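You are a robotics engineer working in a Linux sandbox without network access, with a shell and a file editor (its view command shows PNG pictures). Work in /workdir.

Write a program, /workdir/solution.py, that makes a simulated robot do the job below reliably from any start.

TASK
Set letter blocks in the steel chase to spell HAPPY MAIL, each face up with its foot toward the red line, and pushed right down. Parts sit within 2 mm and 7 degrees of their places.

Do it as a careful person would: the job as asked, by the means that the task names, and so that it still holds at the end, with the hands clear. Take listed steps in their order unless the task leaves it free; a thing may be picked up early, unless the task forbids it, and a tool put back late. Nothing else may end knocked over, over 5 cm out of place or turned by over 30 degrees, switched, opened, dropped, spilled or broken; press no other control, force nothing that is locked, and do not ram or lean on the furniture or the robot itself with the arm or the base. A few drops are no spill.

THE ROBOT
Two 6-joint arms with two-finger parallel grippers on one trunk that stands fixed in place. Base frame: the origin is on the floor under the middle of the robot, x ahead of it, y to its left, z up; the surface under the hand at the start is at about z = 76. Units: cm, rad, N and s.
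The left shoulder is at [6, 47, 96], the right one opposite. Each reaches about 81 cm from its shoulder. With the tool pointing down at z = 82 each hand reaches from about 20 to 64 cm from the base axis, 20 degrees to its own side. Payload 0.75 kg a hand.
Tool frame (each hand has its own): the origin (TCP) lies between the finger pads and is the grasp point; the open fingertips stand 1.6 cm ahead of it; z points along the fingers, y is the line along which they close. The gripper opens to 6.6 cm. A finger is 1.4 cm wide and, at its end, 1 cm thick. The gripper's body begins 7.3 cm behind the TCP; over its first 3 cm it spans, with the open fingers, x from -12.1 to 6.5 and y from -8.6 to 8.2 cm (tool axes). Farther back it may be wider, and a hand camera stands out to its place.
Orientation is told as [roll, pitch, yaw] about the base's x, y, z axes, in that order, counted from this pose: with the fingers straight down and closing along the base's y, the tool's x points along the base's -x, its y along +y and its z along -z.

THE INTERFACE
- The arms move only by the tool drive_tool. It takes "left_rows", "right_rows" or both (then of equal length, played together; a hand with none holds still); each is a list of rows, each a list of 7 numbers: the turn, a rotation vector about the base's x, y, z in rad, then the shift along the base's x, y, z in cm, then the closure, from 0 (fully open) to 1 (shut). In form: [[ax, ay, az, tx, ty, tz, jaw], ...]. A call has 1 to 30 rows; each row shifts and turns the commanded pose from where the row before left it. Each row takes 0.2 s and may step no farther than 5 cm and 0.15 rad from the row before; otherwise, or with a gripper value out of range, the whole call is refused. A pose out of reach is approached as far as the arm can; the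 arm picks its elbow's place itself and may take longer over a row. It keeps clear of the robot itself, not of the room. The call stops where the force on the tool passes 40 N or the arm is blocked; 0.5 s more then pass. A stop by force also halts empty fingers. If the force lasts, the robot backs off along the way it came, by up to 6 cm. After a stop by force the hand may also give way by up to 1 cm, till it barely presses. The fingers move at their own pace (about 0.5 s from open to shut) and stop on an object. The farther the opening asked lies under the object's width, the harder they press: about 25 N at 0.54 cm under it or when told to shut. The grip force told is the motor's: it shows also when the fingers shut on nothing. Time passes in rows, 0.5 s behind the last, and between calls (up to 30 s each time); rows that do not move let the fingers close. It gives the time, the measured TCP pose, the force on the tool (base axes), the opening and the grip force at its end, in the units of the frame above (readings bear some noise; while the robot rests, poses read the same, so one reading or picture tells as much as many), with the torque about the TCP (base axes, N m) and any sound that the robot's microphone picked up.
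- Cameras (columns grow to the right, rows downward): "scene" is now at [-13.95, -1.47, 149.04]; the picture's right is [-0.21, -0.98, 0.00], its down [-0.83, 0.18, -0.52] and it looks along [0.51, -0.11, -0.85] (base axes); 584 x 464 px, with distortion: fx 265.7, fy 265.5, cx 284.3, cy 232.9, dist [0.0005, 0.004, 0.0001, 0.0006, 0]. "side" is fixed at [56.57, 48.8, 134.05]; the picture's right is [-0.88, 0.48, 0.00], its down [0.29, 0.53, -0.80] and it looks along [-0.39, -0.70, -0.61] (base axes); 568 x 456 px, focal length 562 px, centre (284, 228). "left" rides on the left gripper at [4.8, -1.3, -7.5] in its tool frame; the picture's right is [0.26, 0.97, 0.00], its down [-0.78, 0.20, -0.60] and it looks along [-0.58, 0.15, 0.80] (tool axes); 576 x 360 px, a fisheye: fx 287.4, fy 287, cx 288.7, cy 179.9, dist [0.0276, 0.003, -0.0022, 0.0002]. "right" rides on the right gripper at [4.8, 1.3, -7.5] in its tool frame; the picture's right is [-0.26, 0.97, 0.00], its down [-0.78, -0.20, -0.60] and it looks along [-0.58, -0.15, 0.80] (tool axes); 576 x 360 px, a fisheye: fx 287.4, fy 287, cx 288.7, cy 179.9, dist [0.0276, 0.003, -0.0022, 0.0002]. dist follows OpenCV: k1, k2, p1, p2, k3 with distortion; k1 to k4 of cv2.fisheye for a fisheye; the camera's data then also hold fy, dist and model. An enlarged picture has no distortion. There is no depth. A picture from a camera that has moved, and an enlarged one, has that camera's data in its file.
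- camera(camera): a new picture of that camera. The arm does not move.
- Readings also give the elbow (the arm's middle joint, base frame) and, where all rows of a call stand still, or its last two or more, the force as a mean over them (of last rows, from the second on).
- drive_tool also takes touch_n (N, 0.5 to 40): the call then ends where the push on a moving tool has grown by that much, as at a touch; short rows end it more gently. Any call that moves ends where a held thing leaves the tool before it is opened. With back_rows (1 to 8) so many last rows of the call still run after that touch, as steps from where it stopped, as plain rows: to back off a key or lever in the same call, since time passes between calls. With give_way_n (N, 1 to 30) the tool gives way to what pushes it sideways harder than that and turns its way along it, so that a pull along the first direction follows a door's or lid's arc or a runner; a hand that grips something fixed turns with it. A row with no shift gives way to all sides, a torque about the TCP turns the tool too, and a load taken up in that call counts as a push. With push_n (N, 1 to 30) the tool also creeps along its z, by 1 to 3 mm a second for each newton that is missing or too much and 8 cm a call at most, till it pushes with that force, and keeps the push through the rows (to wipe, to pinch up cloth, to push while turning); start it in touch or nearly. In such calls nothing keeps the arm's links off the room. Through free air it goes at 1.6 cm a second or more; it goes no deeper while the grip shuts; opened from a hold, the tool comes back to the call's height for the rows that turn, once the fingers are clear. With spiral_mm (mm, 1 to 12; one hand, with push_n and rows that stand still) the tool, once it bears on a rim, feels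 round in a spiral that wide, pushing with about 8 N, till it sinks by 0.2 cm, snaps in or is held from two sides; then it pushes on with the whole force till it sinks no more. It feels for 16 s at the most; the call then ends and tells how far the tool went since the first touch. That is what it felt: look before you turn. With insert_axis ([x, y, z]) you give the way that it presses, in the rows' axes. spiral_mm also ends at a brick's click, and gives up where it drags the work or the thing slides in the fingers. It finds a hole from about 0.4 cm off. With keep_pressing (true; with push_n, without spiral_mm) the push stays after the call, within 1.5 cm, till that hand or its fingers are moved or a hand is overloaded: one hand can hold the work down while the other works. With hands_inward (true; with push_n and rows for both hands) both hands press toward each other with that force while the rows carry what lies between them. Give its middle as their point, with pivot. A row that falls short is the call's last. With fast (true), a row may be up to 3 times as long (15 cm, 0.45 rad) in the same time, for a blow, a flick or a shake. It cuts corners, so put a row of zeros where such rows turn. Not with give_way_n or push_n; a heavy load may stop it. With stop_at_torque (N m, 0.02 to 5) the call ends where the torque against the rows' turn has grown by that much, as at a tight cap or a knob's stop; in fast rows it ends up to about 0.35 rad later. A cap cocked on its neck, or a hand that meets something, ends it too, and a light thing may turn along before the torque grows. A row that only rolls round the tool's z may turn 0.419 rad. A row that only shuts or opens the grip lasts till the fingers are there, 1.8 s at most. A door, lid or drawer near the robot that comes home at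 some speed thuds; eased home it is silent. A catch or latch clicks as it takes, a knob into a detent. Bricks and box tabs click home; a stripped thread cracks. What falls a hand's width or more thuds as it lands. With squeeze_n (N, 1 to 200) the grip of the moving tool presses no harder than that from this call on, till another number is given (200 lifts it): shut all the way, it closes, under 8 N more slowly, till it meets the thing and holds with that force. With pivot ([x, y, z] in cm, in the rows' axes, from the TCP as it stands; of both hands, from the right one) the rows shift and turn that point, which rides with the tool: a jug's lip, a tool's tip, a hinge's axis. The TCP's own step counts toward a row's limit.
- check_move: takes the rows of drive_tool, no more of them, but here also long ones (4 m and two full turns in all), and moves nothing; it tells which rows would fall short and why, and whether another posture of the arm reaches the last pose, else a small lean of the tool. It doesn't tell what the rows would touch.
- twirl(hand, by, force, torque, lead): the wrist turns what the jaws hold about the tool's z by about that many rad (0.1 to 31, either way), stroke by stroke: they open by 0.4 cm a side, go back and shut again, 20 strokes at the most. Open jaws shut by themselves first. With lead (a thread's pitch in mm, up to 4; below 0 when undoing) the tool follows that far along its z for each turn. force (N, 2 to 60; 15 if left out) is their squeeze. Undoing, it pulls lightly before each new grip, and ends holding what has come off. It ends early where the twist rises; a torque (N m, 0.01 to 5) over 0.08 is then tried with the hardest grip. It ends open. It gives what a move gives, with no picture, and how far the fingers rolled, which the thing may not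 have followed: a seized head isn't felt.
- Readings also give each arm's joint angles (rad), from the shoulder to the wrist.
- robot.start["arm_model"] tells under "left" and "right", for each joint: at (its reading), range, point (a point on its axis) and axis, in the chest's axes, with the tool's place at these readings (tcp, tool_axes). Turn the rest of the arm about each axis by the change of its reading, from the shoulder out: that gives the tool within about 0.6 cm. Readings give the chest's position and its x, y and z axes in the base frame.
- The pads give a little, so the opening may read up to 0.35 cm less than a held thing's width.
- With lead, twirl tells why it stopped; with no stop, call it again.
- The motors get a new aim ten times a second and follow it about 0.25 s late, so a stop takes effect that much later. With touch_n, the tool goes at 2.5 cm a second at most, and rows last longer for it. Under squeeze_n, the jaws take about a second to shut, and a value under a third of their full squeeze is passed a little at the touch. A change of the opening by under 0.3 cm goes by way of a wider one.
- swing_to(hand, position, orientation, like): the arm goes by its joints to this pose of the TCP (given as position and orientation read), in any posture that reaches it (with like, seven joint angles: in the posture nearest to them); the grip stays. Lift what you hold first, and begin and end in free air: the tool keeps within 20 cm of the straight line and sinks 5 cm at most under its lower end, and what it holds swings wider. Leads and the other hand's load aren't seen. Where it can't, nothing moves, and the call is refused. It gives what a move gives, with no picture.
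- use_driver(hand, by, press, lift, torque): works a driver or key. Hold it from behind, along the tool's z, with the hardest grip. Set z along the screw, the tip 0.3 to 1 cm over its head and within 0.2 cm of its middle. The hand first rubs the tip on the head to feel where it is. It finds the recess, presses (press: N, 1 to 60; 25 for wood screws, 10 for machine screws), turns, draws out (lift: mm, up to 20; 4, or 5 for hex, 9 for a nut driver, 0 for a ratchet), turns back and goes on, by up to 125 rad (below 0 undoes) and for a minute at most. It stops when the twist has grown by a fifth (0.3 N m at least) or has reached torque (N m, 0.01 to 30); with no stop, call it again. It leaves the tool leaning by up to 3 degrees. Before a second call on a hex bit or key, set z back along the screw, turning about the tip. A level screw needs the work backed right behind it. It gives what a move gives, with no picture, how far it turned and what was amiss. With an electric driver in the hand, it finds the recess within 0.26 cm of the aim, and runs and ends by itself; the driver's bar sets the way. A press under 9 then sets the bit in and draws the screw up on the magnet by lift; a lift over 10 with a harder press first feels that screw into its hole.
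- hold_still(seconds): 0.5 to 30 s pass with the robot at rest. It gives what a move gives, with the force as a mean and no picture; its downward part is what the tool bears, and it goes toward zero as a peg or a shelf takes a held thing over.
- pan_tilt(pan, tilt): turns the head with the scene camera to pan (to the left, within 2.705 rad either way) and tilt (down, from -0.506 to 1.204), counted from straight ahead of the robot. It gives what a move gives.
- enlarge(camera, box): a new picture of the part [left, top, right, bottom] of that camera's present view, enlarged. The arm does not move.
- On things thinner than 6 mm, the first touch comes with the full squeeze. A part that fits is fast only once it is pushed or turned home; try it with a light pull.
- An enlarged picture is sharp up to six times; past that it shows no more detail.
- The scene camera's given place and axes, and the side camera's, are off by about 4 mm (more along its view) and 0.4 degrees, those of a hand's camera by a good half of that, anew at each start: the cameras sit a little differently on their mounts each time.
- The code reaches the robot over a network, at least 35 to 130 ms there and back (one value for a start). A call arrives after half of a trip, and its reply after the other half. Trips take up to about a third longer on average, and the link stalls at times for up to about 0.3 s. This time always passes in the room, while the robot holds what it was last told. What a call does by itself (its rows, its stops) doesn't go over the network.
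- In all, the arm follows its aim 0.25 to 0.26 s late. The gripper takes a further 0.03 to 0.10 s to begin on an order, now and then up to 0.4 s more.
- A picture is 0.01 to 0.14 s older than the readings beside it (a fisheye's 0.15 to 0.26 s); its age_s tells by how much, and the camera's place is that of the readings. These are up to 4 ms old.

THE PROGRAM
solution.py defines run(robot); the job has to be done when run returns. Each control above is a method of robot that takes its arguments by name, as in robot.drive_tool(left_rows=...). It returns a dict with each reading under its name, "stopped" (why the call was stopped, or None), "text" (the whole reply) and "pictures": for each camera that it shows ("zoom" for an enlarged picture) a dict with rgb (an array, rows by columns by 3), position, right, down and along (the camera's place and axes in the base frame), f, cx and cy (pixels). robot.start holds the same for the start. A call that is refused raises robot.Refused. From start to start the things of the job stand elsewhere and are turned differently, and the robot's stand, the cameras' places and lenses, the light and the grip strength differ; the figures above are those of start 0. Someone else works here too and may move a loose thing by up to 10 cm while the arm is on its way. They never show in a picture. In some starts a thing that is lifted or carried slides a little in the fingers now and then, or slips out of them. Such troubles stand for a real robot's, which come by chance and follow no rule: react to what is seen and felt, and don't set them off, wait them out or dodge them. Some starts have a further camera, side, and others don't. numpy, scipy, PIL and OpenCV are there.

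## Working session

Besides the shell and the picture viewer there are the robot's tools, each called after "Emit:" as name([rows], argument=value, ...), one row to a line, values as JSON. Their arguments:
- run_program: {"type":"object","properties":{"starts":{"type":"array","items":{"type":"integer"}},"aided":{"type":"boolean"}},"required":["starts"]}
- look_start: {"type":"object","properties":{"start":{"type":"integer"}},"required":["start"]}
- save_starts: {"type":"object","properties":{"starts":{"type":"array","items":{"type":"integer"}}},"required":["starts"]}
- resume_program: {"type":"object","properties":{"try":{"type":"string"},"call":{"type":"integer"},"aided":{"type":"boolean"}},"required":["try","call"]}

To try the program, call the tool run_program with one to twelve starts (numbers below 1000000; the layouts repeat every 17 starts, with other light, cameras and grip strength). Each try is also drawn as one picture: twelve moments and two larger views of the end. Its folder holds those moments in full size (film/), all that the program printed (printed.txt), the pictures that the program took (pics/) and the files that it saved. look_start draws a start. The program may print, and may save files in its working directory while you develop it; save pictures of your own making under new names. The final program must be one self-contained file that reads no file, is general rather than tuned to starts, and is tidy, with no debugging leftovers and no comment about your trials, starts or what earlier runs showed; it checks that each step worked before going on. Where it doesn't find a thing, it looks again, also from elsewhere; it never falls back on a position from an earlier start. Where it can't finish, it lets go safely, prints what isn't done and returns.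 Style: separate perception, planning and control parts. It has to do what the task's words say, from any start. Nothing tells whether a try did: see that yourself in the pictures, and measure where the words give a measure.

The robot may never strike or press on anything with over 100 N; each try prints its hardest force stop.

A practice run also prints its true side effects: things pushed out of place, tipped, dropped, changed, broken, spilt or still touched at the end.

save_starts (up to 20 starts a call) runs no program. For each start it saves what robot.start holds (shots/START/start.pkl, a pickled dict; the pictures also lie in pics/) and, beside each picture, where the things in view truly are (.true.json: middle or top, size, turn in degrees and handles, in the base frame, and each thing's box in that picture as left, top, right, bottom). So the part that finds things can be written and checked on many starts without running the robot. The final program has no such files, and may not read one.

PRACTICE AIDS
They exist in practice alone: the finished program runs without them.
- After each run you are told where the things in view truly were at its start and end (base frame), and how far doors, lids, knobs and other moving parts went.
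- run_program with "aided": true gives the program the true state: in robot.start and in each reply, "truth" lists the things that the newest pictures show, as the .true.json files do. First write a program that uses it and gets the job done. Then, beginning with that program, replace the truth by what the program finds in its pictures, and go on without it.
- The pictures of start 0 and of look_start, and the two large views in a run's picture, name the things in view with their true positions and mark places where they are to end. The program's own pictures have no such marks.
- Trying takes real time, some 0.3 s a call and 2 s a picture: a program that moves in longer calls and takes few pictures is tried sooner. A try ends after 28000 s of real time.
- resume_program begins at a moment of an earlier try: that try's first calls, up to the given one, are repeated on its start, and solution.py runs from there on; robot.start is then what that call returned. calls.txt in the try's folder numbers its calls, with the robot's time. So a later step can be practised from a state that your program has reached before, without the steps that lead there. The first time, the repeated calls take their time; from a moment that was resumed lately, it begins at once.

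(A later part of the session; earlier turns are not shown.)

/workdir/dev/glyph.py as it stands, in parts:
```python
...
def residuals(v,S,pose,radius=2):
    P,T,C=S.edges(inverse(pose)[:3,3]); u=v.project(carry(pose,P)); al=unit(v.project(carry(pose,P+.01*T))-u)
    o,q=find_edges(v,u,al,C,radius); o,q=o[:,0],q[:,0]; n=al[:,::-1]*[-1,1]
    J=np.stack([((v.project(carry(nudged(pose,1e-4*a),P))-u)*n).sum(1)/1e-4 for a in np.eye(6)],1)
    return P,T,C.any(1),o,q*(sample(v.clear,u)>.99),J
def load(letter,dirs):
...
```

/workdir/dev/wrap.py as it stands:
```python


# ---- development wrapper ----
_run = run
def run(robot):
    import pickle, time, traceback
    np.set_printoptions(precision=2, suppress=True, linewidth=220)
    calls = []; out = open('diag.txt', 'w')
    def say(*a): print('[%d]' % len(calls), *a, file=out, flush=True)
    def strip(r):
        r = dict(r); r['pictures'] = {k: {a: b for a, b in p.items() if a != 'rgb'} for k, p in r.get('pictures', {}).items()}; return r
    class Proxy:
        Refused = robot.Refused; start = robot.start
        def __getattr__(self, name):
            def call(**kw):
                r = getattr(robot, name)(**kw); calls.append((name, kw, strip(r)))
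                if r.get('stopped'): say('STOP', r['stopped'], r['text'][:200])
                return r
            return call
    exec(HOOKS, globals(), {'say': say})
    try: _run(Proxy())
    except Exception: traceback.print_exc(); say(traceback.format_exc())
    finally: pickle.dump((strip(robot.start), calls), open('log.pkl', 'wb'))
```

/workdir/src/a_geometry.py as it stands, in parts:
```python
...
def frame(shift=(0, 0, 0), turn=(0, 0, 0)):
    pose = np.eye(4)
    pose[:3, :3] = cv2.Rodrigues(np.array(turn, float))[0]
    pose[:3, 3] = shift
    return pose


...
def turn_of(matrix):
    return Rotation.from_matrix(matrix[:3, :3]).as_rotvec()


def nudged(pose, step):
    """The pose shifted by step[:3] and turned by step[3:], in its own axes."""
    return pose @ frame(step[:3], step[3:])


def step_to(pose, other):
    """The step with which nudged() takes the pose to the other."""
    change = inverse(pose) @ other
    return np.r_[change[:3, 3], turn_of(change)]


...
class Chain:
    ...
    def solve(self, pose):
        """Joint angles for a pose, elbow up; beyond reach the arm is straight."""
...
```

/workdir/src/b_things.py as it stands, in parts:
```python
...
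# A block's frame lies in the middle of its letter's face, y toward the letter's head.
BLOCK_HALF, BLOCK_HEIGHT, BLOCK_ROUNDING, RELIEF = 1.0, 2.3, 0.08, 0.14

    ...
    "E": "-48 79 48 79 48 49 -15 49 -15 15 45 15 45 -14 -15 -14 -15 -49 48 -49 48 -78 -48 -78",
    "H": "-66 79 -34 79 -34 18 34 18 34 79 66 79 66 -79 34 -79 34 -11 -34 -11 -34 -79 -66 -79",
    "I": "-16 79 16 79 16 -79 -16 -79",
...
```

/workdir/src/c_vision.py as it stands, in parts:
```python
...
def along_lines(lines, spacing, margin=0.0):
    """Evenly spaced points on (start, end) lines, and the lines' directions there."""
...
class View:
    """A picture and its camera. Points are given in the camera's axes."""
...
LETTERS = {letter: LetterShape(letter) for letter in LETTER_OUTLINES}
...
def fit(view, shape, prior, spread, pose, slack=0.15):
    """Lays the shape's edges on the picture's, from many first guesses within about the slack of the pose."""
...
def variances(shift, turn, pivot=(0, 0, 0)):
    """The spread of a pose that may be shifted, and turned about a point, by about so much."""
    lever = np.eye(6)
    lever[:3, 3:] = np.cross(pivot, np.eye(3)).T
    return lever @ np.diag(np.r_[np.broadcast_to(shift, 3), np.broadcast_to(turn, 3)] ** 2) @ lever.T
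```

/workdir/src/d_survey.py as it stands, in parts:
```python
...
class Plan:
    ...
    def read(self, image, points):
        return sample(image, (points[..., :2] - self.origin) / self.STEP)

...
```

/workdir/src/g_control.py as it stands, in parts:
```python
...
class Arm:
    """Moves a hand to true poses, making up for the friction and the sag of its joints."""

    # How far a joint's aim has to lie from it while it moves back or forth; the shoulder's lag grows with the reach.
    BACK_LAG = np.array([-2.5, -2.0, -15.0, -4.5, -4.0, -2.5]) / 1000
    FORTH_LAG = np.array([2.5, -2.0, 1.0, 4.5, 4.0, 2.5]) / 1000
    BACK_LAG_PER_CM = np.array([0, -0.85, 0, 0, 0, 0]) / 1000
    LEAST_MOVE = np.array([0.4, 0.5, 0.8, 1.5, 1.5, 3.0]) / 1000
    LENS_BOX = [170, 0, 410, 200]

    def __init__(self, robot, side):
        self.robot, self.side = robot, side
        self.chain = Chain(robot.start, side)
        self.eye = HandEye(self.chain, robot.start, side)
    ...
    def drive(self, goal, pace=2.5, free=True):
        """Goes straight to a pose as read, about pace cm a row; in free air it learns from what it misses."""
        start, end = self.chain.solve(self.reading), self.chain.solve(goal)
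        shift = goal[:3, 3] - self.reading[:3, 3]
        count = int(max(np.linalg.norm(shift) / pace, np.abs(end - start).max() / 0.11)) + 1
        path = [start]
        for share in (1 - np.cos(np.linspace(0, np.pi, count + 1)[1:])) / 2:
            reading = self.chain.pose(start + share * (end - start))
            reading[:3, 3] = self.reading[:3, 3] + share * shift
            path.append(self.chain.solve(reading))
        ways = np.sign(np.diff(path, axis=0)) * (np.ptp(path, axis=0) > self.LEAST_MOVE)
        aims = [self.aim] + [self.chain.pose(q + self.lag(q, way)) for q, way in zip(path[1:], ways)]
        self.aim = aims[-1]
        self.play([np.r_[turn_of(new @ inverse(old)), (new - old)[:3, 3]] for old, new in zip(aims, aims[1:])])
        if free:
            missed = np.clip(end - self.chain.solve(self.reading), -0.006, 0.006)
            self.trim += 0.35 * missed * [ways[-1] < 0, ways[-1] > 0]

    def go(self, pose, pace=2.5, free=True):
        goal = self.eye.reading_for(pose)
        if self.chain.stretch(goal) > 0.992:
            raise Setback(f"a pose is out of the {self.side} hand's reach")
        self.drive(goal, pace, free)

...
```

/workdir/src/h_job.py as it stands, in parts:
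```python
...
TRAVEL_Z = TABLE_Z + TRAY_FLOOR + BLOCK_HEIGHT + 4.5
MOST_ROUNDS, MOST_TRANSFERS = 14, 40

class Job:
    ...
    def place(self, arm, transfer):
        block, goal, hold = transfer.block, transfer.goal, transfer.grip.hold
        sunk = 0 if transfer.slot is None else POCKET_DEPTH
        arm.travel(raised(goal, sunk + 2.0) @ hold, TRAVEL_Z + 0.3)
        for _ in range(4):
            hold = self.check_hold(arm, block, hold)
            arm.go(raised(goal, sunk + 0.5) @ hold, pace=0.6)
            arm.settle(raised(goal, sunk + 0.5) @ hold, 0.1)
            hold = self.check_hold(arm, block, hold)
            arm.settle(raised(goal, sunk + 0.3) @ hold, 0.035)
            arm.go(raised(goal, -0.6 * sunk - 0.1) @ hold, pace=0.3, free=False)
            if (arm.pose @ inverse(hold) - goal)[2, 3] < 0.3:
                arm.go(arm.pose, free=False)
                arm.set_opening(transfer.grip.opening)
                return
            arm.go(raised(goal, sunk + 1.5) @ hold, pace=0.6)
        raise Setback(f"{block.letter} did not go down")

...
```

```bash
cd /workdir && python3 - <<'E'
import re
s=open('src/b_things.py').read()
s=s.replace('"-66 79 -34 79 -34 18 34 18 34 79 66 79 66 -79 34 -79 34 -11 -34 -11 -34 -79 -66 -79"','"-68 80 -35 80 -35 15 35 15 35 80 68 80 68 -80 35 -80 35 -15 -35 -15 -35 -80 -68 -80"').replace("0.08, 0.14","0.08, 0.125")
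open('src/b_things.py','w').write(s)
s=open('src/g_control.py').read()
s=s.replace("[2.5, -2.0, 1.0, 4.5, 4.0, 2.5]","[2.3, -4.0, 2.0, 3.5, 4.0, 3.0]").replace("[-2.5, -2.0, -15.0, -4.5, -4.0, -2.5]","[-2.3, -3.0, -13.5, -3.5, -4.0, -3.0]").replace("self.trim += 0.35 *","self.trim += 0.12 *")
open('src/g_control.py','w').write(s)
s=open('src/h_job.py').read()
s=s.replace("sunk + 0.5)","sunk + 0.7)").replace("sunk + 0.3)","sunk + 0.5)").replace("-0.6 * sunk - 0.1","-0.4 * sunk - 0.25").replace("[2, 3] < 0.3:\n                arm.go(arm.pose","[2, 3] < 0.45:\n                arm.go(arm.pose")
s=s.replace("MOST_ROUNDS, MOST_TRANSFERS = 14, 40","MOST_ROUNDS, MOST_TRANSFERS = 4, 40")
open('src/h_job.py','w').write(s)
E
cat > dev/vertex.py <<'E'
# per-corner refinement of the letter outlines against the blocks' silhouettes
__name__='x'
exec(open('/workdir/dev/glyph.py').read())
def refine(L,D):
    S=LETTERS[L]; V0=np.vstack(S.loops).astype(float); cut=np.cumsum([len(l) for l in S.loops])[:-1]
    W=np.zeros((len(S.outline),len(V0))); k=0; first=0
    for loop in S.loops:
        for a in range(len(loop)):
            b=(a+1)%len(loop); P,_=along_lines([[(*loop[a],0),(*loop[b],0)]],0.07,0.04); t=np.linalg.norm(P[:,:2]-loop[a],axis=1)/np.linalg.norm(loop[b]-loop[a])
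            W[k:k+len(P),first+a]=1-t; W[k:k+len(P),first+b]=t; k+=len(P)
        first+=len(loop)
    V=V0.copy(); n=len(V)
    C=np.kron(np.eye(2),0.015**2*np.eye(n)+0.02**2)+0.03**2*np.outer(V0.T.ravel(),V0.T.ravel()); Ci=np.linalg.inv(C)
    for it in range(8):
        S.outline=np.c_[W@V,np.zeros(len(W))]; H=Ci.copy(); b=-Ci@(V-V0).T.ravel(); keep=[]; rs=[]
        for d in D:
            v,pose=d[:2]; P,T,g,o,q,J=residuals(v,S,pose,3); w=q*np.exp(-.5*(o/max(.8,2.5-it*.4))**2)/2; w[~g]*=3
            E=np.zeros((len(P),2*n)); E[g]=np.c_[J[g,:1]*W,J[g,1:2]*W]
            A=J.T@(J*w[:,None])+np.diag([1]*3+[2000]*3); B=J.T@(E*w[:,None]); c=J.T@(w*o); c[3:]-=2000*step_to(d[3],pose)[3:]
            H+=E.T@(E*w[:,None])-B.T@np.linalg.solve(A,B); b+=E.T@(w*o)-B.T@np.linalg.solve(A,c); keep.append((A,B,c)); rs.append([np.sqrt((w*o*o)[m].sum()/w[m].sum()) for m in(g,~g)])
        x=np.linalg.solve(H,b); V+=x.reshape(2,n).T
        for d,(A,B,c) in zip(D,keep): d[1]=nudged(d[1],np.linalg.solve(A,c-B@x))
    S.outline=np.c_[W@V,np.zeros(len(W))]
    print(L,len(D),'rms',np.mean(rs,0),'scale %.3f'%((V*V0).sum()/(V0*V0).sum()))
    print('   ',' | '.join(' '.join('%.1f'%(100*a) for a in l.ravel()) for l in np.split(V,cut)))
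    return V
if len(sys.argv)<3:
    top=pickle.load(open('dev/top14.pkl','rb'))
    for L in sys.argv[1]:
        D=[]
        for l,pic,R,t in top:
            if l==L: v=View(pic); p=frame(t,turn_of(R)); D.append([v,fit(v,LETTERS[L],p,variances((.1,.1,.3),(.01,.01,.03)),p,.1).pose,0,p])
        refine(L,D)
else:
    for L in sys.argv[1]: refine(L,[list(d) for d in load(L,sys.argv[2:])])
E
python3 dev/vertex.py H runs/011_start14; python3 dev/vertex.py HAPYMILETROS
```

```text
H 40 rms [0.139 0.182] scale 0.994
    -67.9 -79.0 -35.1 -79.0 -34.9 -15.2 35.2 -15.4 35.3 -79.0 68.0 -79.0 68.1 79.4 35.3 79.4 35.3 15.9 -34.9 15.6 -35.0 79.3 -67.9 79.4
H 1 rms [0.138 0.196] scale 0.992
    -67.9 -79.0 -35.1 -79.0 -35.0 -14.7 34.7 -14.5 34.8 -78.9 67.8 -78.9 67.8 79.3 34.7 79.3 34.7 15.4 -35.1 15.3 -35.1 79.2 -68.0 79.2
A 2 rms [0.176 0.081] scale 1.007
    -80.1 -79.0 -46.1 -78.9 -27.8 -36.0 26.6 -35.9 45.3 -78.9 79.9 -78.7 10.0 78.9 -12.5 79.4 | -0.7 28.7 12.3 -5.6 -13.7 -5.5
P 2 rms [0.31  0.146] scale 1.002
    -51.9 -79.2 -19.0 -79.2 -18.9 -15.2 15.9 -13.8 30.1 -8.2 43.3 3.5 49.5 15.6 52.4 31.8 50.1 46.9 44.0 59.8 32.9 70.8 20.0 76.9 -0.1 79.5 -51.8 79.3 | -19.0 50.8 2.9 50.8 15.0 44.8 19.1 32.8 15.1 20.6 3.0 14.7 -19.1 14.9
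Y 1 rms [0.252 0.258] scale 1.006
    -15.5 1.4 -15.9 -78.8 16.9 -78.8 16.7 1.3 76.6 78.9 37.5 79.4 -0.2 32.4 -36.3 79.3 -75.7 79.2
M 1 rms [0.197 0.333] scale 1.017
    -40.7 -80.5 -40.8 21.1 -4.3 -22.9 4.3 -23.0 41.7 21.0 41.6 -80.5 74.5 -80.4 74.5 78.1 46.2 77.9 0.3 21.9 -45.2 78.0 -74.0 78.2 -73.5 -80.5
I 1 rms [0.122 0.138] scale 1.002
    -16.6 -78.7 16.4 -78.7 16.4 79.5 -16.5 79.5
L 1 rms [0.111 0.073] scale 1.004
    -49.5 -79.3 49.2 -79.4 49.3 -48.5 -16.8 -48.5 -16.8 78.9 -49.6 78.9
E 1 rms [0.327 0.266] scale 1.001
    -48.1 -78.9 48.3 -79.0 48.3 -48.3 -15.3 -48.3 -15.3 -14.4 44.6 -14.5 44.6 16.0 -15.3 16.0 -15.3 48.7 47.1 48.5 47.1 79.3 -48.2 79.3
T 1 rms [0.115 0.275] scale 1.016
    -67.1 48.9 -16.3 48.9 -16.3 -78.8 16.5 -78.8 16.4 48.8 67.0 48.8 66.9 79.6 -67.0 79.8
R 1 rms [0.253 0.165] scale 1.002
    -65.0 -78.8 -32.0 -78.8 -32.0 -14.5 -16.5 -14.4 26.0 -78.6 64.8 -78.7 14.6 -4.3 26.5 9.6 31.8 25.7 29.8 46.8 22.4 61.7 10.3 71.7 -4.7 77.6 -19.7 79.5 -65.0 79.0 | -32.0 49.8 -13.7 49.8 -2.6 43.7 0.3 31.7 -3.7 19.6 -13.7 13.6 -32.0 13.6
O 1 rms [0.466 0.096] scale 1.009
    81.7 0.3 75.7 31.6 57.5 58.2 30.9 74.7 -0.3 80.1 -31.5 74.7 -57.9 57.9 -75.9 31.5 -81.8 0.3 -76.1 -31.0 -57.9 -57.3 -31.5 -74.0 -0.3 -79.5 30.9 -74.0 57.4 -57.5 75.6 -31.1 | 42.0 -23.9 23.9 -42.2 -0.3 -49.4 -24.9 -42.6 -43.2 -24.3 -49.8 0.3 -43.2 24.8 -24.9 43.2 -0.4 49.9 23.9 42.7 42.0 24.4 49.1 0.2
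S 1 rms [0.381 0.154] scale 1.014
    7.4 79.4 -11.8 77.5 -29.0 71.2 -39.4 60.2 -45.8 38.9 -39.3 10.4 -24.9 -2.6 6.5 -21.9 15.6 -35.2 9.5 -47.4 -8.7 -49.3 -26.6 -39.9 -44.9 -19.6 -45.3 -61.6 -33.1 -71.6 -10.8 -79.1 13.6 -77.1 28.7 -70.7 39.1 -60.6 46.8 -38.2 39.2 -7.8 22.4 7.1 -8.2 27.2 -14.0 39.9 -3.7 50.1 13.5 47.9 40.9 27.9 40.9 66.4 22.7 76.5
```

```bash
cd /workdir && ls -la . src dev runs 2>/dev/null && cat build.sh && wc -l src/*
```

```text
.:
total 112
drwxr-xr-x  9 agent agent  4096 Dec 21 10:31 .
drwxr-xr-x 22 root  root   4096 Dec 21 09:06 ..
drwxr-xr-x  2 agent agent  4096 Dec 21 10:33 __pycache__
-rwxr-xr-x  1 agent agent   256 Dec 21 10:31 build.sh
drwxr-xr-x  2 agent agent  4096 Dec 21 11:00 dev
-rw-r--r--  1 agent agent   458 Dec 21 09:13 mont.py
drwxr-xr-x  2 agent agent  4096 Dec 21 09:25 pics
drwxr-xr-x 20 agent agent  4096 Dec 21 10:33 runs
drwxr-xr-x 19 agent agent  4096 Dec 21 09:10 shots
-rw-r--r--  1 agent agent 62148 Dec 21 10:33 solution.py
drwxr-xr-x  2 agent agent  4096 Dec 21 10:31 src
drwxr-xr-x  3 agent agent  4096 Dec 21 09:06 start0
-rw-r--r--  1 agent agent   895 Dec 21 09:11 summ.py

dev:
total 29336
drwxr-xr-x 2 agent agent     4096 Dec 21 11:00 .
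drwxr-xr-x 9 agent agent     4096 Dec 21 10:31 ..
-rw-r--r-- 1 agent agent      761 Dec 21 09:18 an1.py
-rw-r--r-- 1 agent agent      716 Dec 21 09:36 an2.py
-rw-r--r-- 1 agent agent      642 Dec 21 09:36 an3.py
-rw-r--r-- 1 agent agent      872 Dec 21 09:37 an4.py
-rw-r--r-- 1 agent agent     1701 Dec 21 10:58 bundle.py
-rw-r--r-- 1 agent agent     1479 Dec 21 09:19 cam.py
-rw-r--r-- 1 agent agent     3322 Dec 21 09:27 chase14.pkl
-rw-r--r-- 1 agent agent     3322 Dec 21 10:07 chase14b.pkl
-rw-r--r-- 1 agent agent      732 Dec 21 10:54 collect.py
-rw-r--r-- 1 agent agent     1897 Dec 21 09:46 fing.pkl
-rw-r--r-- 1 agent agent     2985 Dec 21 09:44 fing.py
-rw-r--r-- 1 agent agent     4672 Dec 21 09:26 fit0.py
-rw-r--r-- 1 agent agent     2207 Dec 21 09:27 gl0.py
-rw-r--r-- 1 agent agent     1290 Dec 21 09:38 gl1.py
-rw-r--r-- 1 agent agent      745 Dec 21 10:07 gl2.py
-rw-r--r-- 1 agent agent     1387 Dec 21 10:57 glyph.py
-rw-r--r-- 1 agent agent 15927495 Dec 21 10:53 h1.pkl
-rw-r--r-- 1 agent agent      180 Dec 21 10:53 h1.py
-rw-r--r-- 1 agent agent      243 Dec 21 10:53 h2.py
-rw-r--r-- 1 agent agent      970 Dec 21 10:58 h3.py
-rw-r--r-- 1 agent agent     2193 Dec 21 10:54 hooks.py
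-rw-r--r-- 1 agent agent     1554 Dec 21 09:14 kin.py
-rw-r--r-- 1 agent agent     1525 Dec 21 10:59 lagfit.py
-rw-r--r-- 1 agent agent     1906 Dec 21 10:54 lib.py
-rw-r--r-- 1 agent agent     1472 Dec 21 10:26 p1.py
-rw-r--r-- 1 agent agent      352 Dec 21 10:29 p2.py
-rw-r--r-- 1 agent agent     1591 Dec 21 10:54 replay.py
-rw-r--r-- 1 agent agent      934 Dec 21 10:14 s1.py
-rw-r--r-- 1 agent agent      657 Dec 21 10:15 s2.py
-rw-r--r-- 1 agent agent     1062 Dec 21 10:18 s3.py
-rw-r--r-- 1 agent agent     1082 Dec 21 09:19 simple.py
-rw-r--r-- 1 agent agent     1534 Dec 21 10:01 t1.py
-rw-r--r-- 1 agent agent     1705 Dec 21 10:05 t2.py
-rw-r--r-- 1 agent agent     1185 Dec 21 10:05 t3.py
-rw-r--r-- 1 agent agent 13942140 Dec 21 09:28 top14.pkl
-rw-r--r-- 1 agent agent      749 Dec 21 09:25 util.py
-rw-r--r-- 1 agent agent     2159 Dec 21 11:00 vertex.py
-rw-r--r-- 1 agent agent      993 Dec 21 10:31 wrap.py
-rw-r--r-- 1 agent agent     1047 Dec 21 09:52 x1.py
-rw-r--r-- 1 agent agent      523 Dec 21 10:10 x2.py

runs:
total 80
drwxr-xr-x 20 agent agent 4096 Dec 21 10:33 .
drwxr-xr-x  9 agent agent 4096 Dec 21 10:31 ..
drwxr-xr-x  3 agent agent 4096 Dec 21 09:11 002_start1
drwxr-xr-x  4 agent agent 4096 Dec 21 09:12 003_start0
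drwxr-xr-x  4 agent agent 4096 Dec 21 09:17 004_start0
drwxr-xr-x  4 agent agent 4096 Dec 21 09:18 004_start1
drwxr-xr-x  4 agent agent 4096 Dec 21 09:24 005_start14
drwxr-xr-x  4 agent agent 4096 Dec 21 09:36 006_start22
drwxr-xr-x  4 agent agent 4096 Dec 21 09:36 006_start39
drwxr-xr-x  4 agent agent 4096 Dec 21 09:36 006_start5
drwxr-xr-x  4 agent agent 4096 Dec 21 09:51 007_start0
drwxr-xr-x  4 agent agent 4096 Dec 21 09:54 008_start0
drwxr-xr-x  4 agent agent 4096 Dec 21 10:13 009_start17
drwxr-xr-x  4 agent agent 4096 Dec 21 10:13 009_start19
drwxr-xr-x  4 agent agent 4096 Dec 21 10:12 009_start21
drwxr-xr-x  4 agent agent 4096 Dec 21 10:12 009_start22
drwxr-xr-x  4 agent agent 4096 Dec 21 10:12 009_start23
drwxr-xr-x  4 agent agent 4096 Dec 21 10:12 009_start25
drwxr-xr-x  4 agent agent 4096 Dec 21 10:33 010_start14
drwxr-xr-x  4 agent agent 4096 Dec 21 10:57 011_start14

src:
total 80
drwxr-xr-x 2 agent agent  4096 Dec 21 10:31 .
drwxr-xr-x 9 agent agent  4096 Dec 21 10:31 ..
-rw-r--r-- 1 agent agent  4467 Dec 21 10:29 a_geometry.py
-rw-r--r-- 1 agent agent  3552 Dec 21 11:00 b_things.py
-rw-r--r-- 1 agent agent 14956 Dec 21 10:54 c_vision.py
-rw-r--r-- 1 agent agent  7724 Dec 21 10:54 d_survey.py
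-rw-r--r-- 1 agent agent  6418 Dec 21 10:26 e_handeye.py
-rw-r--r-- 1 agent agent  6988 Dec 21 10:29 f_planning.py
-rw-r--r-- 1 agent agent  6541 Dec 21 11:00 g_control.py
-rw-r--r-- 1 agent agent  8491 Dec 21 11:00 h_job.py
#!/bin/bash
cd /workdir
cat src/[a-z]_*.py > solution.py
if [ "$1" = dev ]; then
  python3 -c "print('HOOKS = ' + repr(open('dev/hooks.py').read()))" >> solution.py
  cat dev/wrap.py >> solution.py
fi
python3 -m py_compile solution.py && wc -l solution.py
  124 src/a_geometry.py
   69 src/b_things.py
  307 src/c_vision.py
  143 src/d_survey.py
  129 src/e_handeye.py
  144 src/f_planning.py
  139 src/g_control.py
  194 src/h_job.py
 1249 total
```

```bash
cd /workdir && cat src/a_geometry.py src/b_things.py
```

```text
"""Sets letter blocks into the steel chase so that they spell HAPPY MAIL.

Lengths are in cm and angles in rad. A pose is a 4 x 4 matrix.
"""
import itertools
from dataclasses import dataclass, replace

import cv2
import numpy as np
from scipy.ndimage import gaussian_filter, map_coordinates
from scipy.spatial.transform import Rotation

# ======================================================================
# Geometry
# ======================================================================

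X, Y, Z = np.eye(3)
FINGERS_DOWN = np.diag([-1.0, 1.0, -1.0, 1.0])


def frame(shift=(0, 0, 0), turn=(0, 0, 0)):
    pose = np.eye(4)
    pose[:3, :3] = cv2.Rodrigues(np.array(turn, float))[0]
    pose[:3, 3] = shift
    return pose


def inverse(pose):
    result = np.eye(4)
    result[:3, :3] = pose[:3, :3].T
    result[:3, 3] = -pose[:3, 3] @ pose[:3, :3]
    return result


def carry(pose, points):
    return np.asarray(points, float) @ pose[:3, :3].T + pose[:3, 3]


def turn_of(matrix):
    return Rotation.from_matrix(matrix[:3, :3]).as_rotvec()


def nudged(pose, step):
    """The pose shifted by step[:3] and turned by step[3:], in its own axes."""
    return pose @ frame(step[:3], step[3:])


def step_to(pose, other):
    """The step with which nudged() takes the pose to the other."""
    change = inverse(pose) @ other
    return np.r_[change[:3, 3], turn_of(change)]


def raised(pose, height):
    return frame(height * Z) @ pose


def heading(pose):
    return np.arctan2(pose[1, 0], pose[0, 0])


def wrap(angle):
    return (angle + np.pi) % (2 * np.pi) - np.pi


def unit(vectors):
    return vectors / np.maximum(np.linalg.norm(vectors, axis=-1, keepdims=True), 1e-9)


def tool_reading(reply, side):
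    turn = Rotation.from_euler("xyz", reply[side + "_orientation"]).as_rotvec()
    return frame(reply[side + "_position"], turn) @ FINGERS_DOWN


class Chain:
    """Kinematics of an arm: waist, shoulder, elbow and a roll-pitch-roll wrist."""

    JOINTS = [0, 1, 3, 4, 5, 6]

    def __init__(self, start, side):
        model = start["arm_model"][side]
        points = np.array(model["point"])[self.JOINTS]
        angles = np.array(model["at"])[self.JOINTS]
        self.limits = np.array(model["range"])[self.JOINTS]
        self.shoulder = start["chest position"] + points[1] @ np.array(start["chest axes"])
        upper = points[2] - points[1]
        self.upper = np.linalg.norm(upper)
        self.crank = np.arctan2(upper[:2] @ unit((points[4] - points[1])[:2]), upper[2]) - angles[1]
        self.mirror = np.sign(model["axis"][0][2])
        self.fore = np.linalg.norm(points[4] - points[2])
        self.hand = np.linalg.norm(model["tcp"] - points[4])

    def as_told(self, q):
        """The joint angles as the robot counts them."""
        return np.insert(q * [self.mirror, 1, 1, self.mirror, 1, self.mirror], 2, 0)

    def reach(self, q):
        """Level distances from the shoulder to the elbow and to the wrist."""
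        elbow = self.upper * np.sin(q[1] + self.crank)
        return elbow, elbow + self.fore * np.sin(q[1] + q[2])

    def pose(self, q):
        out = self.reach(q)[1]
        up = self.upper * np.cos(q[1] + self.crank) + self.fore * np.cos(q[1] + q[2])
        wrist = self.shoulder + [out * np.cos(q[0]), out * np.sin(q[0]), up]
        return (frame(wrist, q[0] * Z) @ frame(turn=(q[1] + q[2]) * Y) @ frame(turn=q[3] * Z)
                @ frame(turn=q[4] * Y) @ frame(self.hand * Z, q[5] * Z))

    def stretch(self, pose):
        """Distance from the shoulder to the wrist, as a share of the greatest."""
        return np.linalg.norm(carry(pose, -self.hand * Z) - self.shoulder) / (self.upper + self.fore)

    def solve(self, pose):
        """Joint angles for a pose, elbow up; beyond reach the arm is straight."""
        arm = carry(pose, -self.hand * Z) - self.shoulder
        waist = np.arctan2(arm[1], arm[0])
        cosine = (arm @ arm - self.upper ** 2 - self.fore ** 2) / (2 * self.upper * self.fore)
        bend = np.arccos(np.clip(cosine, -1, 1))
        upper = (np.arctan2(np.hypot(arm[0], arm[1]), arm[2])
                 - np.arctan2(self.fore * np.sin(bend), self.upper + self.fore * np.cos(bend)))
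        w = (frame(turn=waist * Z) @ frame(turn=(upper + bend) * Y)).T @ pose
        return np.array([waist, upper - self.crank, bend + self.crank, np.arctan2(w[1, 2], w[0, 2]),
                         np.arccos(np.clip(w[2, 2], -1, 1)), np.arctan2(w[2, 1], -w[2, 0])])


# ======================================================================
# The things of the job
# ======================================================================

TEXT = "HAPPY MAIL"
TABLE_Z = 76.0
WORK_AREA = (20.0, 60.0, -44.0, 36.0)

# A block's frame lies in the middle of its letter's face, y toward the letter's head.
BLOCK_HALF, BLOCK_HEIGHT, BLOCK_ROUNDING, RELIEF = 1.0, 2.3, 0.08, 0.125

# The chase's frame lies in the middle of its top, x along the text, y away from the red line.
CHASE_HALF, CHASE_HEIGHT, PITCH = (13.75, 2.9), 1.4, 2.45
POCKET_Y, POCKET_DEPTH, POCKET_HALF, MOUTH_HALF = 0.6, 1.0, 1.03, 1.13
POCKET_X = {slot: (slot - 4.5) * PITCH for slot, letter in enumerate(TEXT) if letter != " "}
LINE_Y, LINE_HALF = -1.2, (12.42, 0.067)

TRAY_HALF, TRAY_FLOOR, TRAY_RIM = (20.5, 6.75), 0.4, 1.1

# Outlines of the raised letters as x y pairs in 0.01 cm; a hole follows after a bar.
LETTER_OUTLINES = {
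    "A": "-11 78 11 78 79 -79 45 -79 27 -36 -27 -36 -45 -79 -79 -79 | 0 28 13 -6 -13 -6",
    "E": "-48 79 48 79 48 49 -15 49 -15 15 45 15 45 -14 -15 -14 -15 -49 48 -49 48 -78 -48 -78",
    "H": "-68 80 -35 80 -35 15 35 15 35 80 68 80 68 -80 35 -80 35 -15 -35 -15 -35 -80 -68 -80",
    "I": "-16 79 16 79 16 -79 -16 -79",
    "L": "-49 79 -17 79 -17 -48 49 -48 49 -79 -49 -79",
    "M": "-72 -77 -72 79 -44 79 0 25 45 79 73 79 73 -77 41 -77 41 23 4 -20 -4 -20 -40 23 -40 -77",
    "O": "81 0 75 31 57 57 31 74 0 80 -31 74 -57 57 -75 31 -81 0 -75 -31 -57 -57 -31 -74 0 -80 31 -74 57 -57 75 -31"
         " | 49 0 42 24 24 42 0 49 -24 42 -42 24 -49 0 -42 -24 -24 -42 0 -49 24 -42 42 -24",
    "P": "-51 79 0 79 20 77 33 71 44 60 50 47 52 32 49 16 43 4 30 -8 16 -13 -19 -14 -19 -79 -51 -79"
         " | -19 51 3 51 15 45 19 33 15 21 3 15 -19 15",
    "R": "-65 79 -20 80 -5 78 10 72 22 62 29 47 31 26 26 10 14 -4 64 -78 25 -78 -17 -14 -32 -14 -32 -78 -65 -78"
         " | -32 50 -14 50 -3 44 0 32 -4 20 -14 14 -32 14",
    "S": "6 78 -13 76 -30 70 -40 59 -46 38 -40 10 -26 -3 5 -22 14 -35 8 -47 -10 -49 -28 -40 -46 -20 -46 -61 -34 -71"
         " -12 -78 12 -76 27 -70 37 -60 44 -38 37 -8 21 7 -9 27 -15 39 -5 49 12 47 39 27 39 65 21 75",
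    "T": "-66 78 66 78 66 48 16 48 16 -78 -16 -78 -16 48 -66 48",
    "Y": "-75 79 -36 79 0 32 38 79 76 79 17 1 17 -78 -15 -78 -15 1",
}

# A finger in the tool's axes, y counted outward from its inner face.
FULL_OPENING, FINGERTIP_X, FINGERTIP_Z = 6.6, 0.35, 1.64
FINGER_EDGES = [((0.65, 0.0, 1.64), (0.0, 0.0, 1.64)),
                ((-0.25, 0.02, 1.36), (-2.18, 0.55, -4.0)),
                ((1.47, 1.54, -1.5), (0.9, 0.37, 1.29))]
FINGER_BLADE = [(0.85, 0, 1.64), (-0.15, 0, 1.64), (0.85, 0.26, 1.6), (-0.15, 0.26, 1.6),
                (2.0, 2.6, -4.1), (2.1, 0.5, -3.9), (-2.2, 0.55, -4.0), (-2.2, 2.6, -4.0)]
FINGER_KNUCKLE = [(x, y, z) for y in (0.6, 1.7, 2.8)
                  for x, z in ((2.1, -3.8), (2.8, -4.4), (3.05, -4.9), (2.8, -5.8), (-1.0, -7.0), (-2.2, -4.0))]

BLOCK_CORNERS = np.array(list(itertools.product(*[(-BLOCK_HALF, BLOCK_HALF)] * 2, (0, -BLOCK_HEIGHT))))


def seat(slot):
    """The pose, in the chase's frame, of a block pushed right down."""
    return frame((POCKET_X[slot], POCKET_Y, BLOCK_HEIGHT - POCKET_DEPTH))


def stand(place, quarter):
    """The pose, in the chase's frame, of a block that stands on the margin in front of a place of the text."""
    return frame(((place - 4.5) * PITCH, -1.85, BLOCK_HEIGHT), quarter * np.pi / 2 * Z)


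@dataclass(eq=False)
class Block:
    letter: str
    pose: np.ndarray
    foot_known: bool = True
```

```bash
cd /workdir && cat src/c_vision.py
```

```text
# ======================================================================
# Perception: fitting known shapes to pictures
# ======================================================================

# The change of colour across an edge, from its left to its right.
DARK_TO_LIGHT = np.array([0.5, 0.4, 0.1])
INK_TO_WOOD = np.array([0.9, 0.1, -0.5])
RED_TO_GREY = np.array([-0.5, 0.6, 0.3])
ANY_CHANGE = np.zeros(3)


def sample(image, pixels):
    flat = pixels.reshape(-1, pixels.shape[-2], 2).astype(np.float32)
    values = cv2.remap(image, flat, None, cv2.INTER_LINEAR, borderMode=cv2.BORDER_CONSTANT)
    return values.reshape(pixels.shape[:-1] + image.shape[2:])


def redness(rgb):
    red, green, blue = np.moveaxis(rgb, -1, 0)
    return np.maximum(red - 2 * green + blue, 0) / (red + green + blue + 20)


def warmth(rgb):
    return (rgb[..., 0] - rgb[..., 2]) / (rgb.sum(-1) + 20)


def brightness(rgb):
    return np.log(rgb @ DARK_TO_LIGHT.astype(np.float32) + 10)


def grid(xs, ys):
    return np.stack([*np.meshgrid(xs, ys), np.zeros((len(ys), len(xs)))], -1)


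def box_corners(xs, ys, zs):
    return np.array(list(itertools.product(xs, ys, zs)), float)


def rectangle(x, y, half_x, half_y):
    return np.array([(-1, -1), (1, -1), (1, 1), (-1, 1)]) * [half_x, half_y] + [x, y]


def along_lines(lines, spacing, margin=0.0):
    """Evenly spaced points on (start, end) lines, and the lines' directions there."""
    points, tangents = [], []
    for start, end in np.array(lines, float):
        length = np.linalg.norm(end - start)
        count = max(1, round((length - 2 * margin) / spacing))
        ways = margin + (np.arange(count) + 0.5) / count * (length - 2 * margin)
        points.append(start + np.outer(ways / length, end - start))
        tangents.append(np.tile((end - start) / length, (count, 1)))
    return np.vstack(points), np.vstack(tangents)


def along_outline(corners, spacing, margin=0.0):
    corners = np.c_[corners, np.zeros(len(corners))]
    return along_lines(np.stack([corners, np.roll(corners, -1, 0)], 1), spacing, margin)


def joined_edges(*groups):
    """Joins (points, tangents, colour change) groups into three arrays."""
    return (np.vstack([g[0] for g in groups]), np.vstack([g[1] for g in groups]),
            np.vstack([np.tile(g[2], (len(g[0]), 1)) for g in groups]))


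class View:
    """A picture and its camera. Points are given in the camera's axes."""

    def __init__(self, picture):
        axes = np.transpose([picture["right"], picture["down"], picture["along"]])
        self.pose = frame(picture["position"], turn_of(axes))
        self.focal = np.array([picture["f"], picture.get("fy", picture["f"])])
        self.centre = np.array([picture["cx"], picture["cy"]])
        self.fisheye = picture["dist"] if picture.get("model") == "fisheye" else None
        self.rgb = picture["rgb"].astype(np.float32)
        self.clear = np.zeros(self.rgb.shape[:2], np.float32)
        self.clear[3:-3, 3:-3] = 1

    def project(self, points):
        side, depth = points[..., :2], np.maximum(points[..., 2:], 0.05)
        if self.fisheye is None:
            return side / depth * self.focal + self.centre
        angle = np.arctan2(np.linalg.norm(side, axis=-1, keepdims=True), depth)
        radius = angle * np.polyval([*self.fisheye[::-1], 1], angle ** 2)
        return unit(side) * radius * self.focal + self.centre

    def cover(self, corners):
        """Marks what lies behind a convex body as hidden."""
        corners = ((corners[:, None] + corners) / 2).reshape(-1, 3)
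        hull = cv2.convexHull(np.clip(self.project(corners), -2e4, 2e4).astype(np.int32))
        cv2.fillConvexPoly(self.clear, hull, 0)
        cv2.polylines(self.clear, [hull], True, 0, 5)

    def colours(self, points):
        """The colours at the points, and whether each is in plain sight."""
        pixels = self.project(points)
        return sample(self.rgb, pixels), sample(self.clear, pixels) > 0.99


class LetterShape:
    """A letter block."""

    SLACK, LEAST_MATCH = 0.1, 0.65
    FACE = grid(*[np.linspace(-0.86, 0.86, 17)] * 2).reshape(-1, 3) - RELIEF / 2 * Z

    def __init__(self, letter):
        self.loops = []
        for number, text in enumerate(LETTER_OUTLINES[letter].split("|")):
            loop = np.array(text.split(), np.float32).reshape(-1, 2) / 100
            anticlockwise = cv2.contourArea(loop, oriented=True) > 0
            self.loops.append(loop if anticlockwise == (number == 0) else loop[::-1])
        outlines = [along_outline(loop, 0.07, 0.04) for loop in self.loops]
        self.outline, self.tangents = (np.vstack(part) for part in zip(*outlines))
        self.bare = 1 - self.ink(self.FACE)
        self.patterns = [(warmth, self.FACE, self.bare)]

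    def ink(self, points):
        """The share of letter, from 0 to 1, at points of the face."""
        drawing = np.zeros((300, 300), np.float32)
        cv2.fillPoly(drawing, [np.int32(np.round(loop * 100 + 150)) for loop in self.loops], 1)
        return sample(gaussian_filter(drawing, 5), points[..., :2] * 100 + 150)

    def edges(self, eye):
        wall_seen = ((eye - self.outline) * np.cross(self.tangents, Z)).sum(1) > 0
        letter = self.outline - RELIEF * np.outer(wall_seen, Z)
        return joined_edges((letter, self.tangents, INK_TO_WOOD), (*self.silhouette(eye), ANY_CHANGE))

    @staticmethod
    def silhouette(eye):
        middle = -(BLOCK_HEIGHT + RELIEF) / 2 * Z
        core = np.array([BLOCK_HALF, BLOCK_HALF, (BLOCK_HEIGHT - RELIEF) / 2]) - BLOCK_ROUNDING
        points, tangents = [], []
        for one, two in itertools.combinations([X, Y, Z, -X, -Y, -Z], 2):
            tangent, centre = np.cross(one, two), middle + (one + two) * core
            if tangent.any() and ((eye - centre) @ one) * ((eye - centre) @ two) < 0:
                outward = unit(np.cross(tangent, eye - centre))
                centre = centre + BLOCK_ROUNDING * outward * np.sign(outward @ (one + two))
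                points.append(centre + np.outer(np.linspace(-0.8, 0.8, 11), tangent))
                tangents.append(np.tile(tangent, (11, 1)))
        return np.vstack(points), np.vstack(tangents)


class ChaseShape:
    """The chase with its pockets and its red line."""

    SLACK, LEAST_MATCH = 0.45, 0.35

    def __init__(self):
        mouths = [along_outline(rectangle(x, POCKET_Y, MOUTH_HALF, MOUTH_HALF), 0.2, 0.25) for x in POCKET_X.values()]
        self.mouths, self.tangents = (np.vstack(part) for part in zip(*mouths))
        self.line = along_outline(rectangle(0, LINE_Y, *LINE_HALF), 0.2)
        self.rim = along_outline(rectangle(0, 0, *CHASE_HALF), 0.5, 0.3)
        row = grid(np.arange(-13.475, 13.5, 0.245), POCKET_Y + np.array([-1.3, -0.8, 0, 0.8, 1.3])).reshape(-1, 3)
        strip = grid(np.arange(-13.25, 13.3, 0.5), LINE_Y + np.array([-0.4, 0, 0.4])).reshape(-1, 3)
        self.patterns = [(brightness, row, -self.hollow(row)), (redness, strip, self.red(strip))]

    @staticmethod
    def hollow(points):
        """The share of pocket, from 0 to 1, at points of the top."""
        along = np.abs(points[..., :1] - list(POCKET_X.values())).min(-1)
        ring = np.maximum(along, np.abs(points[..., 1] - POCKET_Y))
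        return np.clip(0.5 + (POCKET_HALF - ring) / 0.4, 0, 1)

    @staticmethod
    def red(points):
        return np.exp(-((points[..., 1] - LINE_Y) / 0.2) ** 2) * (np.abs(points[..., 0]) < LINE_HALF[0])

    def edges(self, eye):
        outward = np.cross(self.tangents, Z)
        slant = ((eye - self.mouths) * outward).sum(1) / eye[2]
        near = (slant > 0.02) & (slant < 0.7)
        lips = self.mouths - (MOUTH_HALF - POCKET_HALF) * (outward + Z)
        return joined_edges((lips[near], self.tangents[near], DARK_TO_LIGHT), (self.mouths, self.tangents, ANY_CHANGE),
                            (*self.line, RED_TO_GREY), (*self.rim, ANY_CHANGE))


class FingersShape:
    """The two fingers at an opening, in the tool's frame."""

    def __init__(self, opening):
        self.opening = opening
        points, tangents = along_lines(FINGER_EDGES, 0.15)
        self.points = np.vstack([self.placed(points, side) for side in (-1, 1)])
        self.tangents = np.vstack([tangents * [side, 1, side] for side in (-1, 1)])

    def placed(self, points, side):
        return (np.array(points) + self.opening / 2 * Y) * [1, side, 1]

    def bodies(self):
        return [self.placed(part, side) for part in (FINGER_BLADE, FINGER_KNUCKLE) for side in (-1, 1)]

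    def edges(self, eye):
        return joined_edges((self.points, self.tangents, DARK_TO_LIGHT))

    def patterns_from(self, eye):
        across = 0.15 * unit(np.cross(self.tangents, eye - self.points))
        signs = np.repeat([1.0, -1.0], len(across))
        return [(brightness, np.vstack([self.points + across, self.points - across]), signs)]


LETTERS = {letter: LetterShape(letter) for letter in LETTER_OUTLINES}
CHASE = ChaseShape()


def correlation(seen, expected, weights):
    """Weighted correlation along the last axis; low where little is in sight."""
    total = weights.sum(-1, keepdims=True) + 1e-6
    seen = seen - (seen * weights).sum(-1, keepdims=True) / total
    expected = expected - (expected * weights).sum(-1, keepdims=True) / total
    norm = np.sqrt((weights * seen ** 2).sum(-1) * (weights * expected ** 2).sum(-1)) + 1e-6
    return (weights * seen * expected).sum(-1) / norm * np.minimum(total[..., 0] / 40, 1)


def search(view, patterns, prior, spread, draws=1500):
    """The pose, drawn from around the prior, at which the patterns match best, and that match."""
    rng = np.random.default_rng(0)
    values, vectors = np.linalg.eigh(spread)
    root = vectors * np.sqrt(np.maximum(values, 0))
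    pixels_per_cm = view.focal[0] / np.linalg.norm(prior[:3, 3])
    best = np.zeros((1, 6))
    for width, blur in ((1.0, 0.14), (0.4, 0.11), (0.16, 0.08), (0.06, 0.06)):
        tried = np.repeat(best, draws // len(best), 0)
        tried = np.vstack([best, tried + width * rng.normal(size=tried.shape)])
        steps = tried @ root.T
        turns = (prior[:3, :3] @ Rotation.from_rotvec(steps[:, 3:]).as_matrix()).astype(np.float32)
        origins = carry(prior, steps[:, None, :3]).astype(np.float32)
        match = 0
        for feature, points, expected in patterns:
            image = gaussian_filter(feature(view.rgb), blur * pixels_per_cm)
            pixels = view.project(points.astype(np.float32) @ turns.transpose(0, 2, 1) + origins)
            match = match + correlation(sample(image, pixels), expected, sample(view.clear, pixels)) / len(patterns)
        order = np.argsort(0.002 * (tried ** 2).sum(1) - match)
        best, draws = tried[order[:max(2, int(30 * width))]], min(draws, 900)
    return nudged(prior, root @ best[0]), float(match[order[0]])


def find_edges(view, pixels, along, changes, radius):
    """The clearest edges near each pixel: how far to its right they lie, and how well they show (0 to 1)."""
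    offsets = np.arange(-radius - 1, radius + 1.1, 0.25)
    lines = pixels[:, None] + offsets[:, None] * along[:, None, ::-1] * [-1, 1]
    smooth = cv2.GaussianBlur(view.rgb, (0, 0), 0.6)
    profile = sum(sample(smooth, lines + shift * along[:, None]) for shift in (-2, -1, 0, 1, 2)) / 5
    slope = profile[:, 6:] - profile[:, :-6]
    unsigned = np.linalg.norm(slope, axis=-1) * 0.6 + np.abs(slope[..., 0] - slope[..., 2])
    response = np.where(changes.any(1)[:, None], (slope * changes[:, None]).sum(-1), unsigned)
    strength = np.maximum(response[:, 1:-1] - 2, 0) * (sample(view.clear, lines[:, 4:-4]) > 0.99)
    strength *= (response[:, 1:-1] >= response[:, :-2]) & (response[:, 1:-1] > response[:, 2:])
    peaks = np.argsort(-strength, 1)[:, :2 + int(radius / 4)]
    strength = np.take_along_axis(strength, peaks, 1)
    return offsets[4:-4][peaks], strength / (strength + 10)


@dataclass
class Sighting:
    """A thing's pose in the camera's axes, how firmly the picture fixes it, and the share of its edges found."""
    pose: np.ndarray
    information: np.ndarray
    support: float


def fit(view, shape, prior, spread, pose, slack=0.15):
    """Lays the shape's edges on the picture's, from many first guesses within about the slack of the pose."""
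    rng = np.random.default_rng(0)
    stiffness = np.linalg.inv(spread + 1e-7 * np.eye(6))
    distance = min(np.linalg.norm(pose[:3, 3]), 14.0)
    for radius, tries in ((max(4, round(slack * view.focal[0] / distance)), 80), (3, 8), (2, 1)):
        points, tangents, changes = shape.edges(inverse(pose)[:3, 3])
        pixels = view.project(carry(pose, points))
        shown = sample(view.clear, pixels) > 0.99
        if shown.sum() < 12:
            return Sighting(pose, np.zeros((6, 6)), 0.0)
        points, tangents, changes, pixels = points[shown], tangents[shown], changes[shown], pixels[shown]
        along = unit(view.project(carry(pose, points + 0.01 * tangents)) - pixels)
        offsets, quality = find_edges(view, pixels, along, changes, radius)
        moved = np.stack([view.project(carry(nudged(pose, 1e-4 * axis), points)) - pixels for axis in np.eye(6)], 1)
        slopes = (moved * along[:, None, ::-1] * [-1, 1]).sum(-1) / 1e-4
        leeway = np.linalg.inv(stiffness + slopes.T @ slopes / len(slopes) / (0.35 * radius) ** 2)
        steps = rng.normal(size=(tries, 6)) @ np.linalg.cholesky(leeway).T
        steps[0] = 0
        off_prior = step_to(prior, pose)
        for blur in np.geomspace(min(2.5, radius / 2), 0.7, 10):
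            matches = quality * np.exp(-0.5 * ((offsets - (steps @ slopes.T)[..., None]) / blur) ** 2)
            totals = matches.sum(-1) + 0.25
            information = (slopes.T * (1 - 0.25 / totals)[:, None]) @ slopes / (2 * blur ** 2)
            pulls = ((matches * offsets).sum(-1) / totals) @ slopes / (2 * blur ** 2) - stiffness @ off_prior
            steps = np.linalg.solve(information + stiffness, pulls[..., None])[..., 0]
        best = np.argmax(np.log(totals).sum(1) - ((steps + off_prior) @ stiffness * (steps + off_prior)).sum(1))
        pose = nudged(pose, steps[best])
    found = matches[best].sum(-1)[changes.any(1)] > 0.1
    return Sighting(pose, information[best], found.sum() / max(len(found), 25))


def recognise(view, shape, prior, spread):
    """A sighting of the shape near the prior, or None where it doesn't show."""
    wide = np.trace(spread[:3, :3]) > 1
    guess, match = search(view, shape.patterns, prior, spread, 4000 if wide else 900)
    sighting = fit(view, shape, prior, spread, guess, shape.SLACK)
    return sighting if match > shape.LEAST_MATCH and sighting.support > 0.5 else None


def variances(shift, turn, pivot=(0, 0, 0)):
    """The spread of a pose that may be shifted, and turned about a point, by about so much."""
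    lever = np.eye(6)
    lever[:3, 3:] = np.cross(pivot, np.eye(3)).T
    return lever @ np.diag(np.r_[np.broadcast_to(shift, 3), np.broadcast_to(turn, 3)] ** 2) @ lever.T
```

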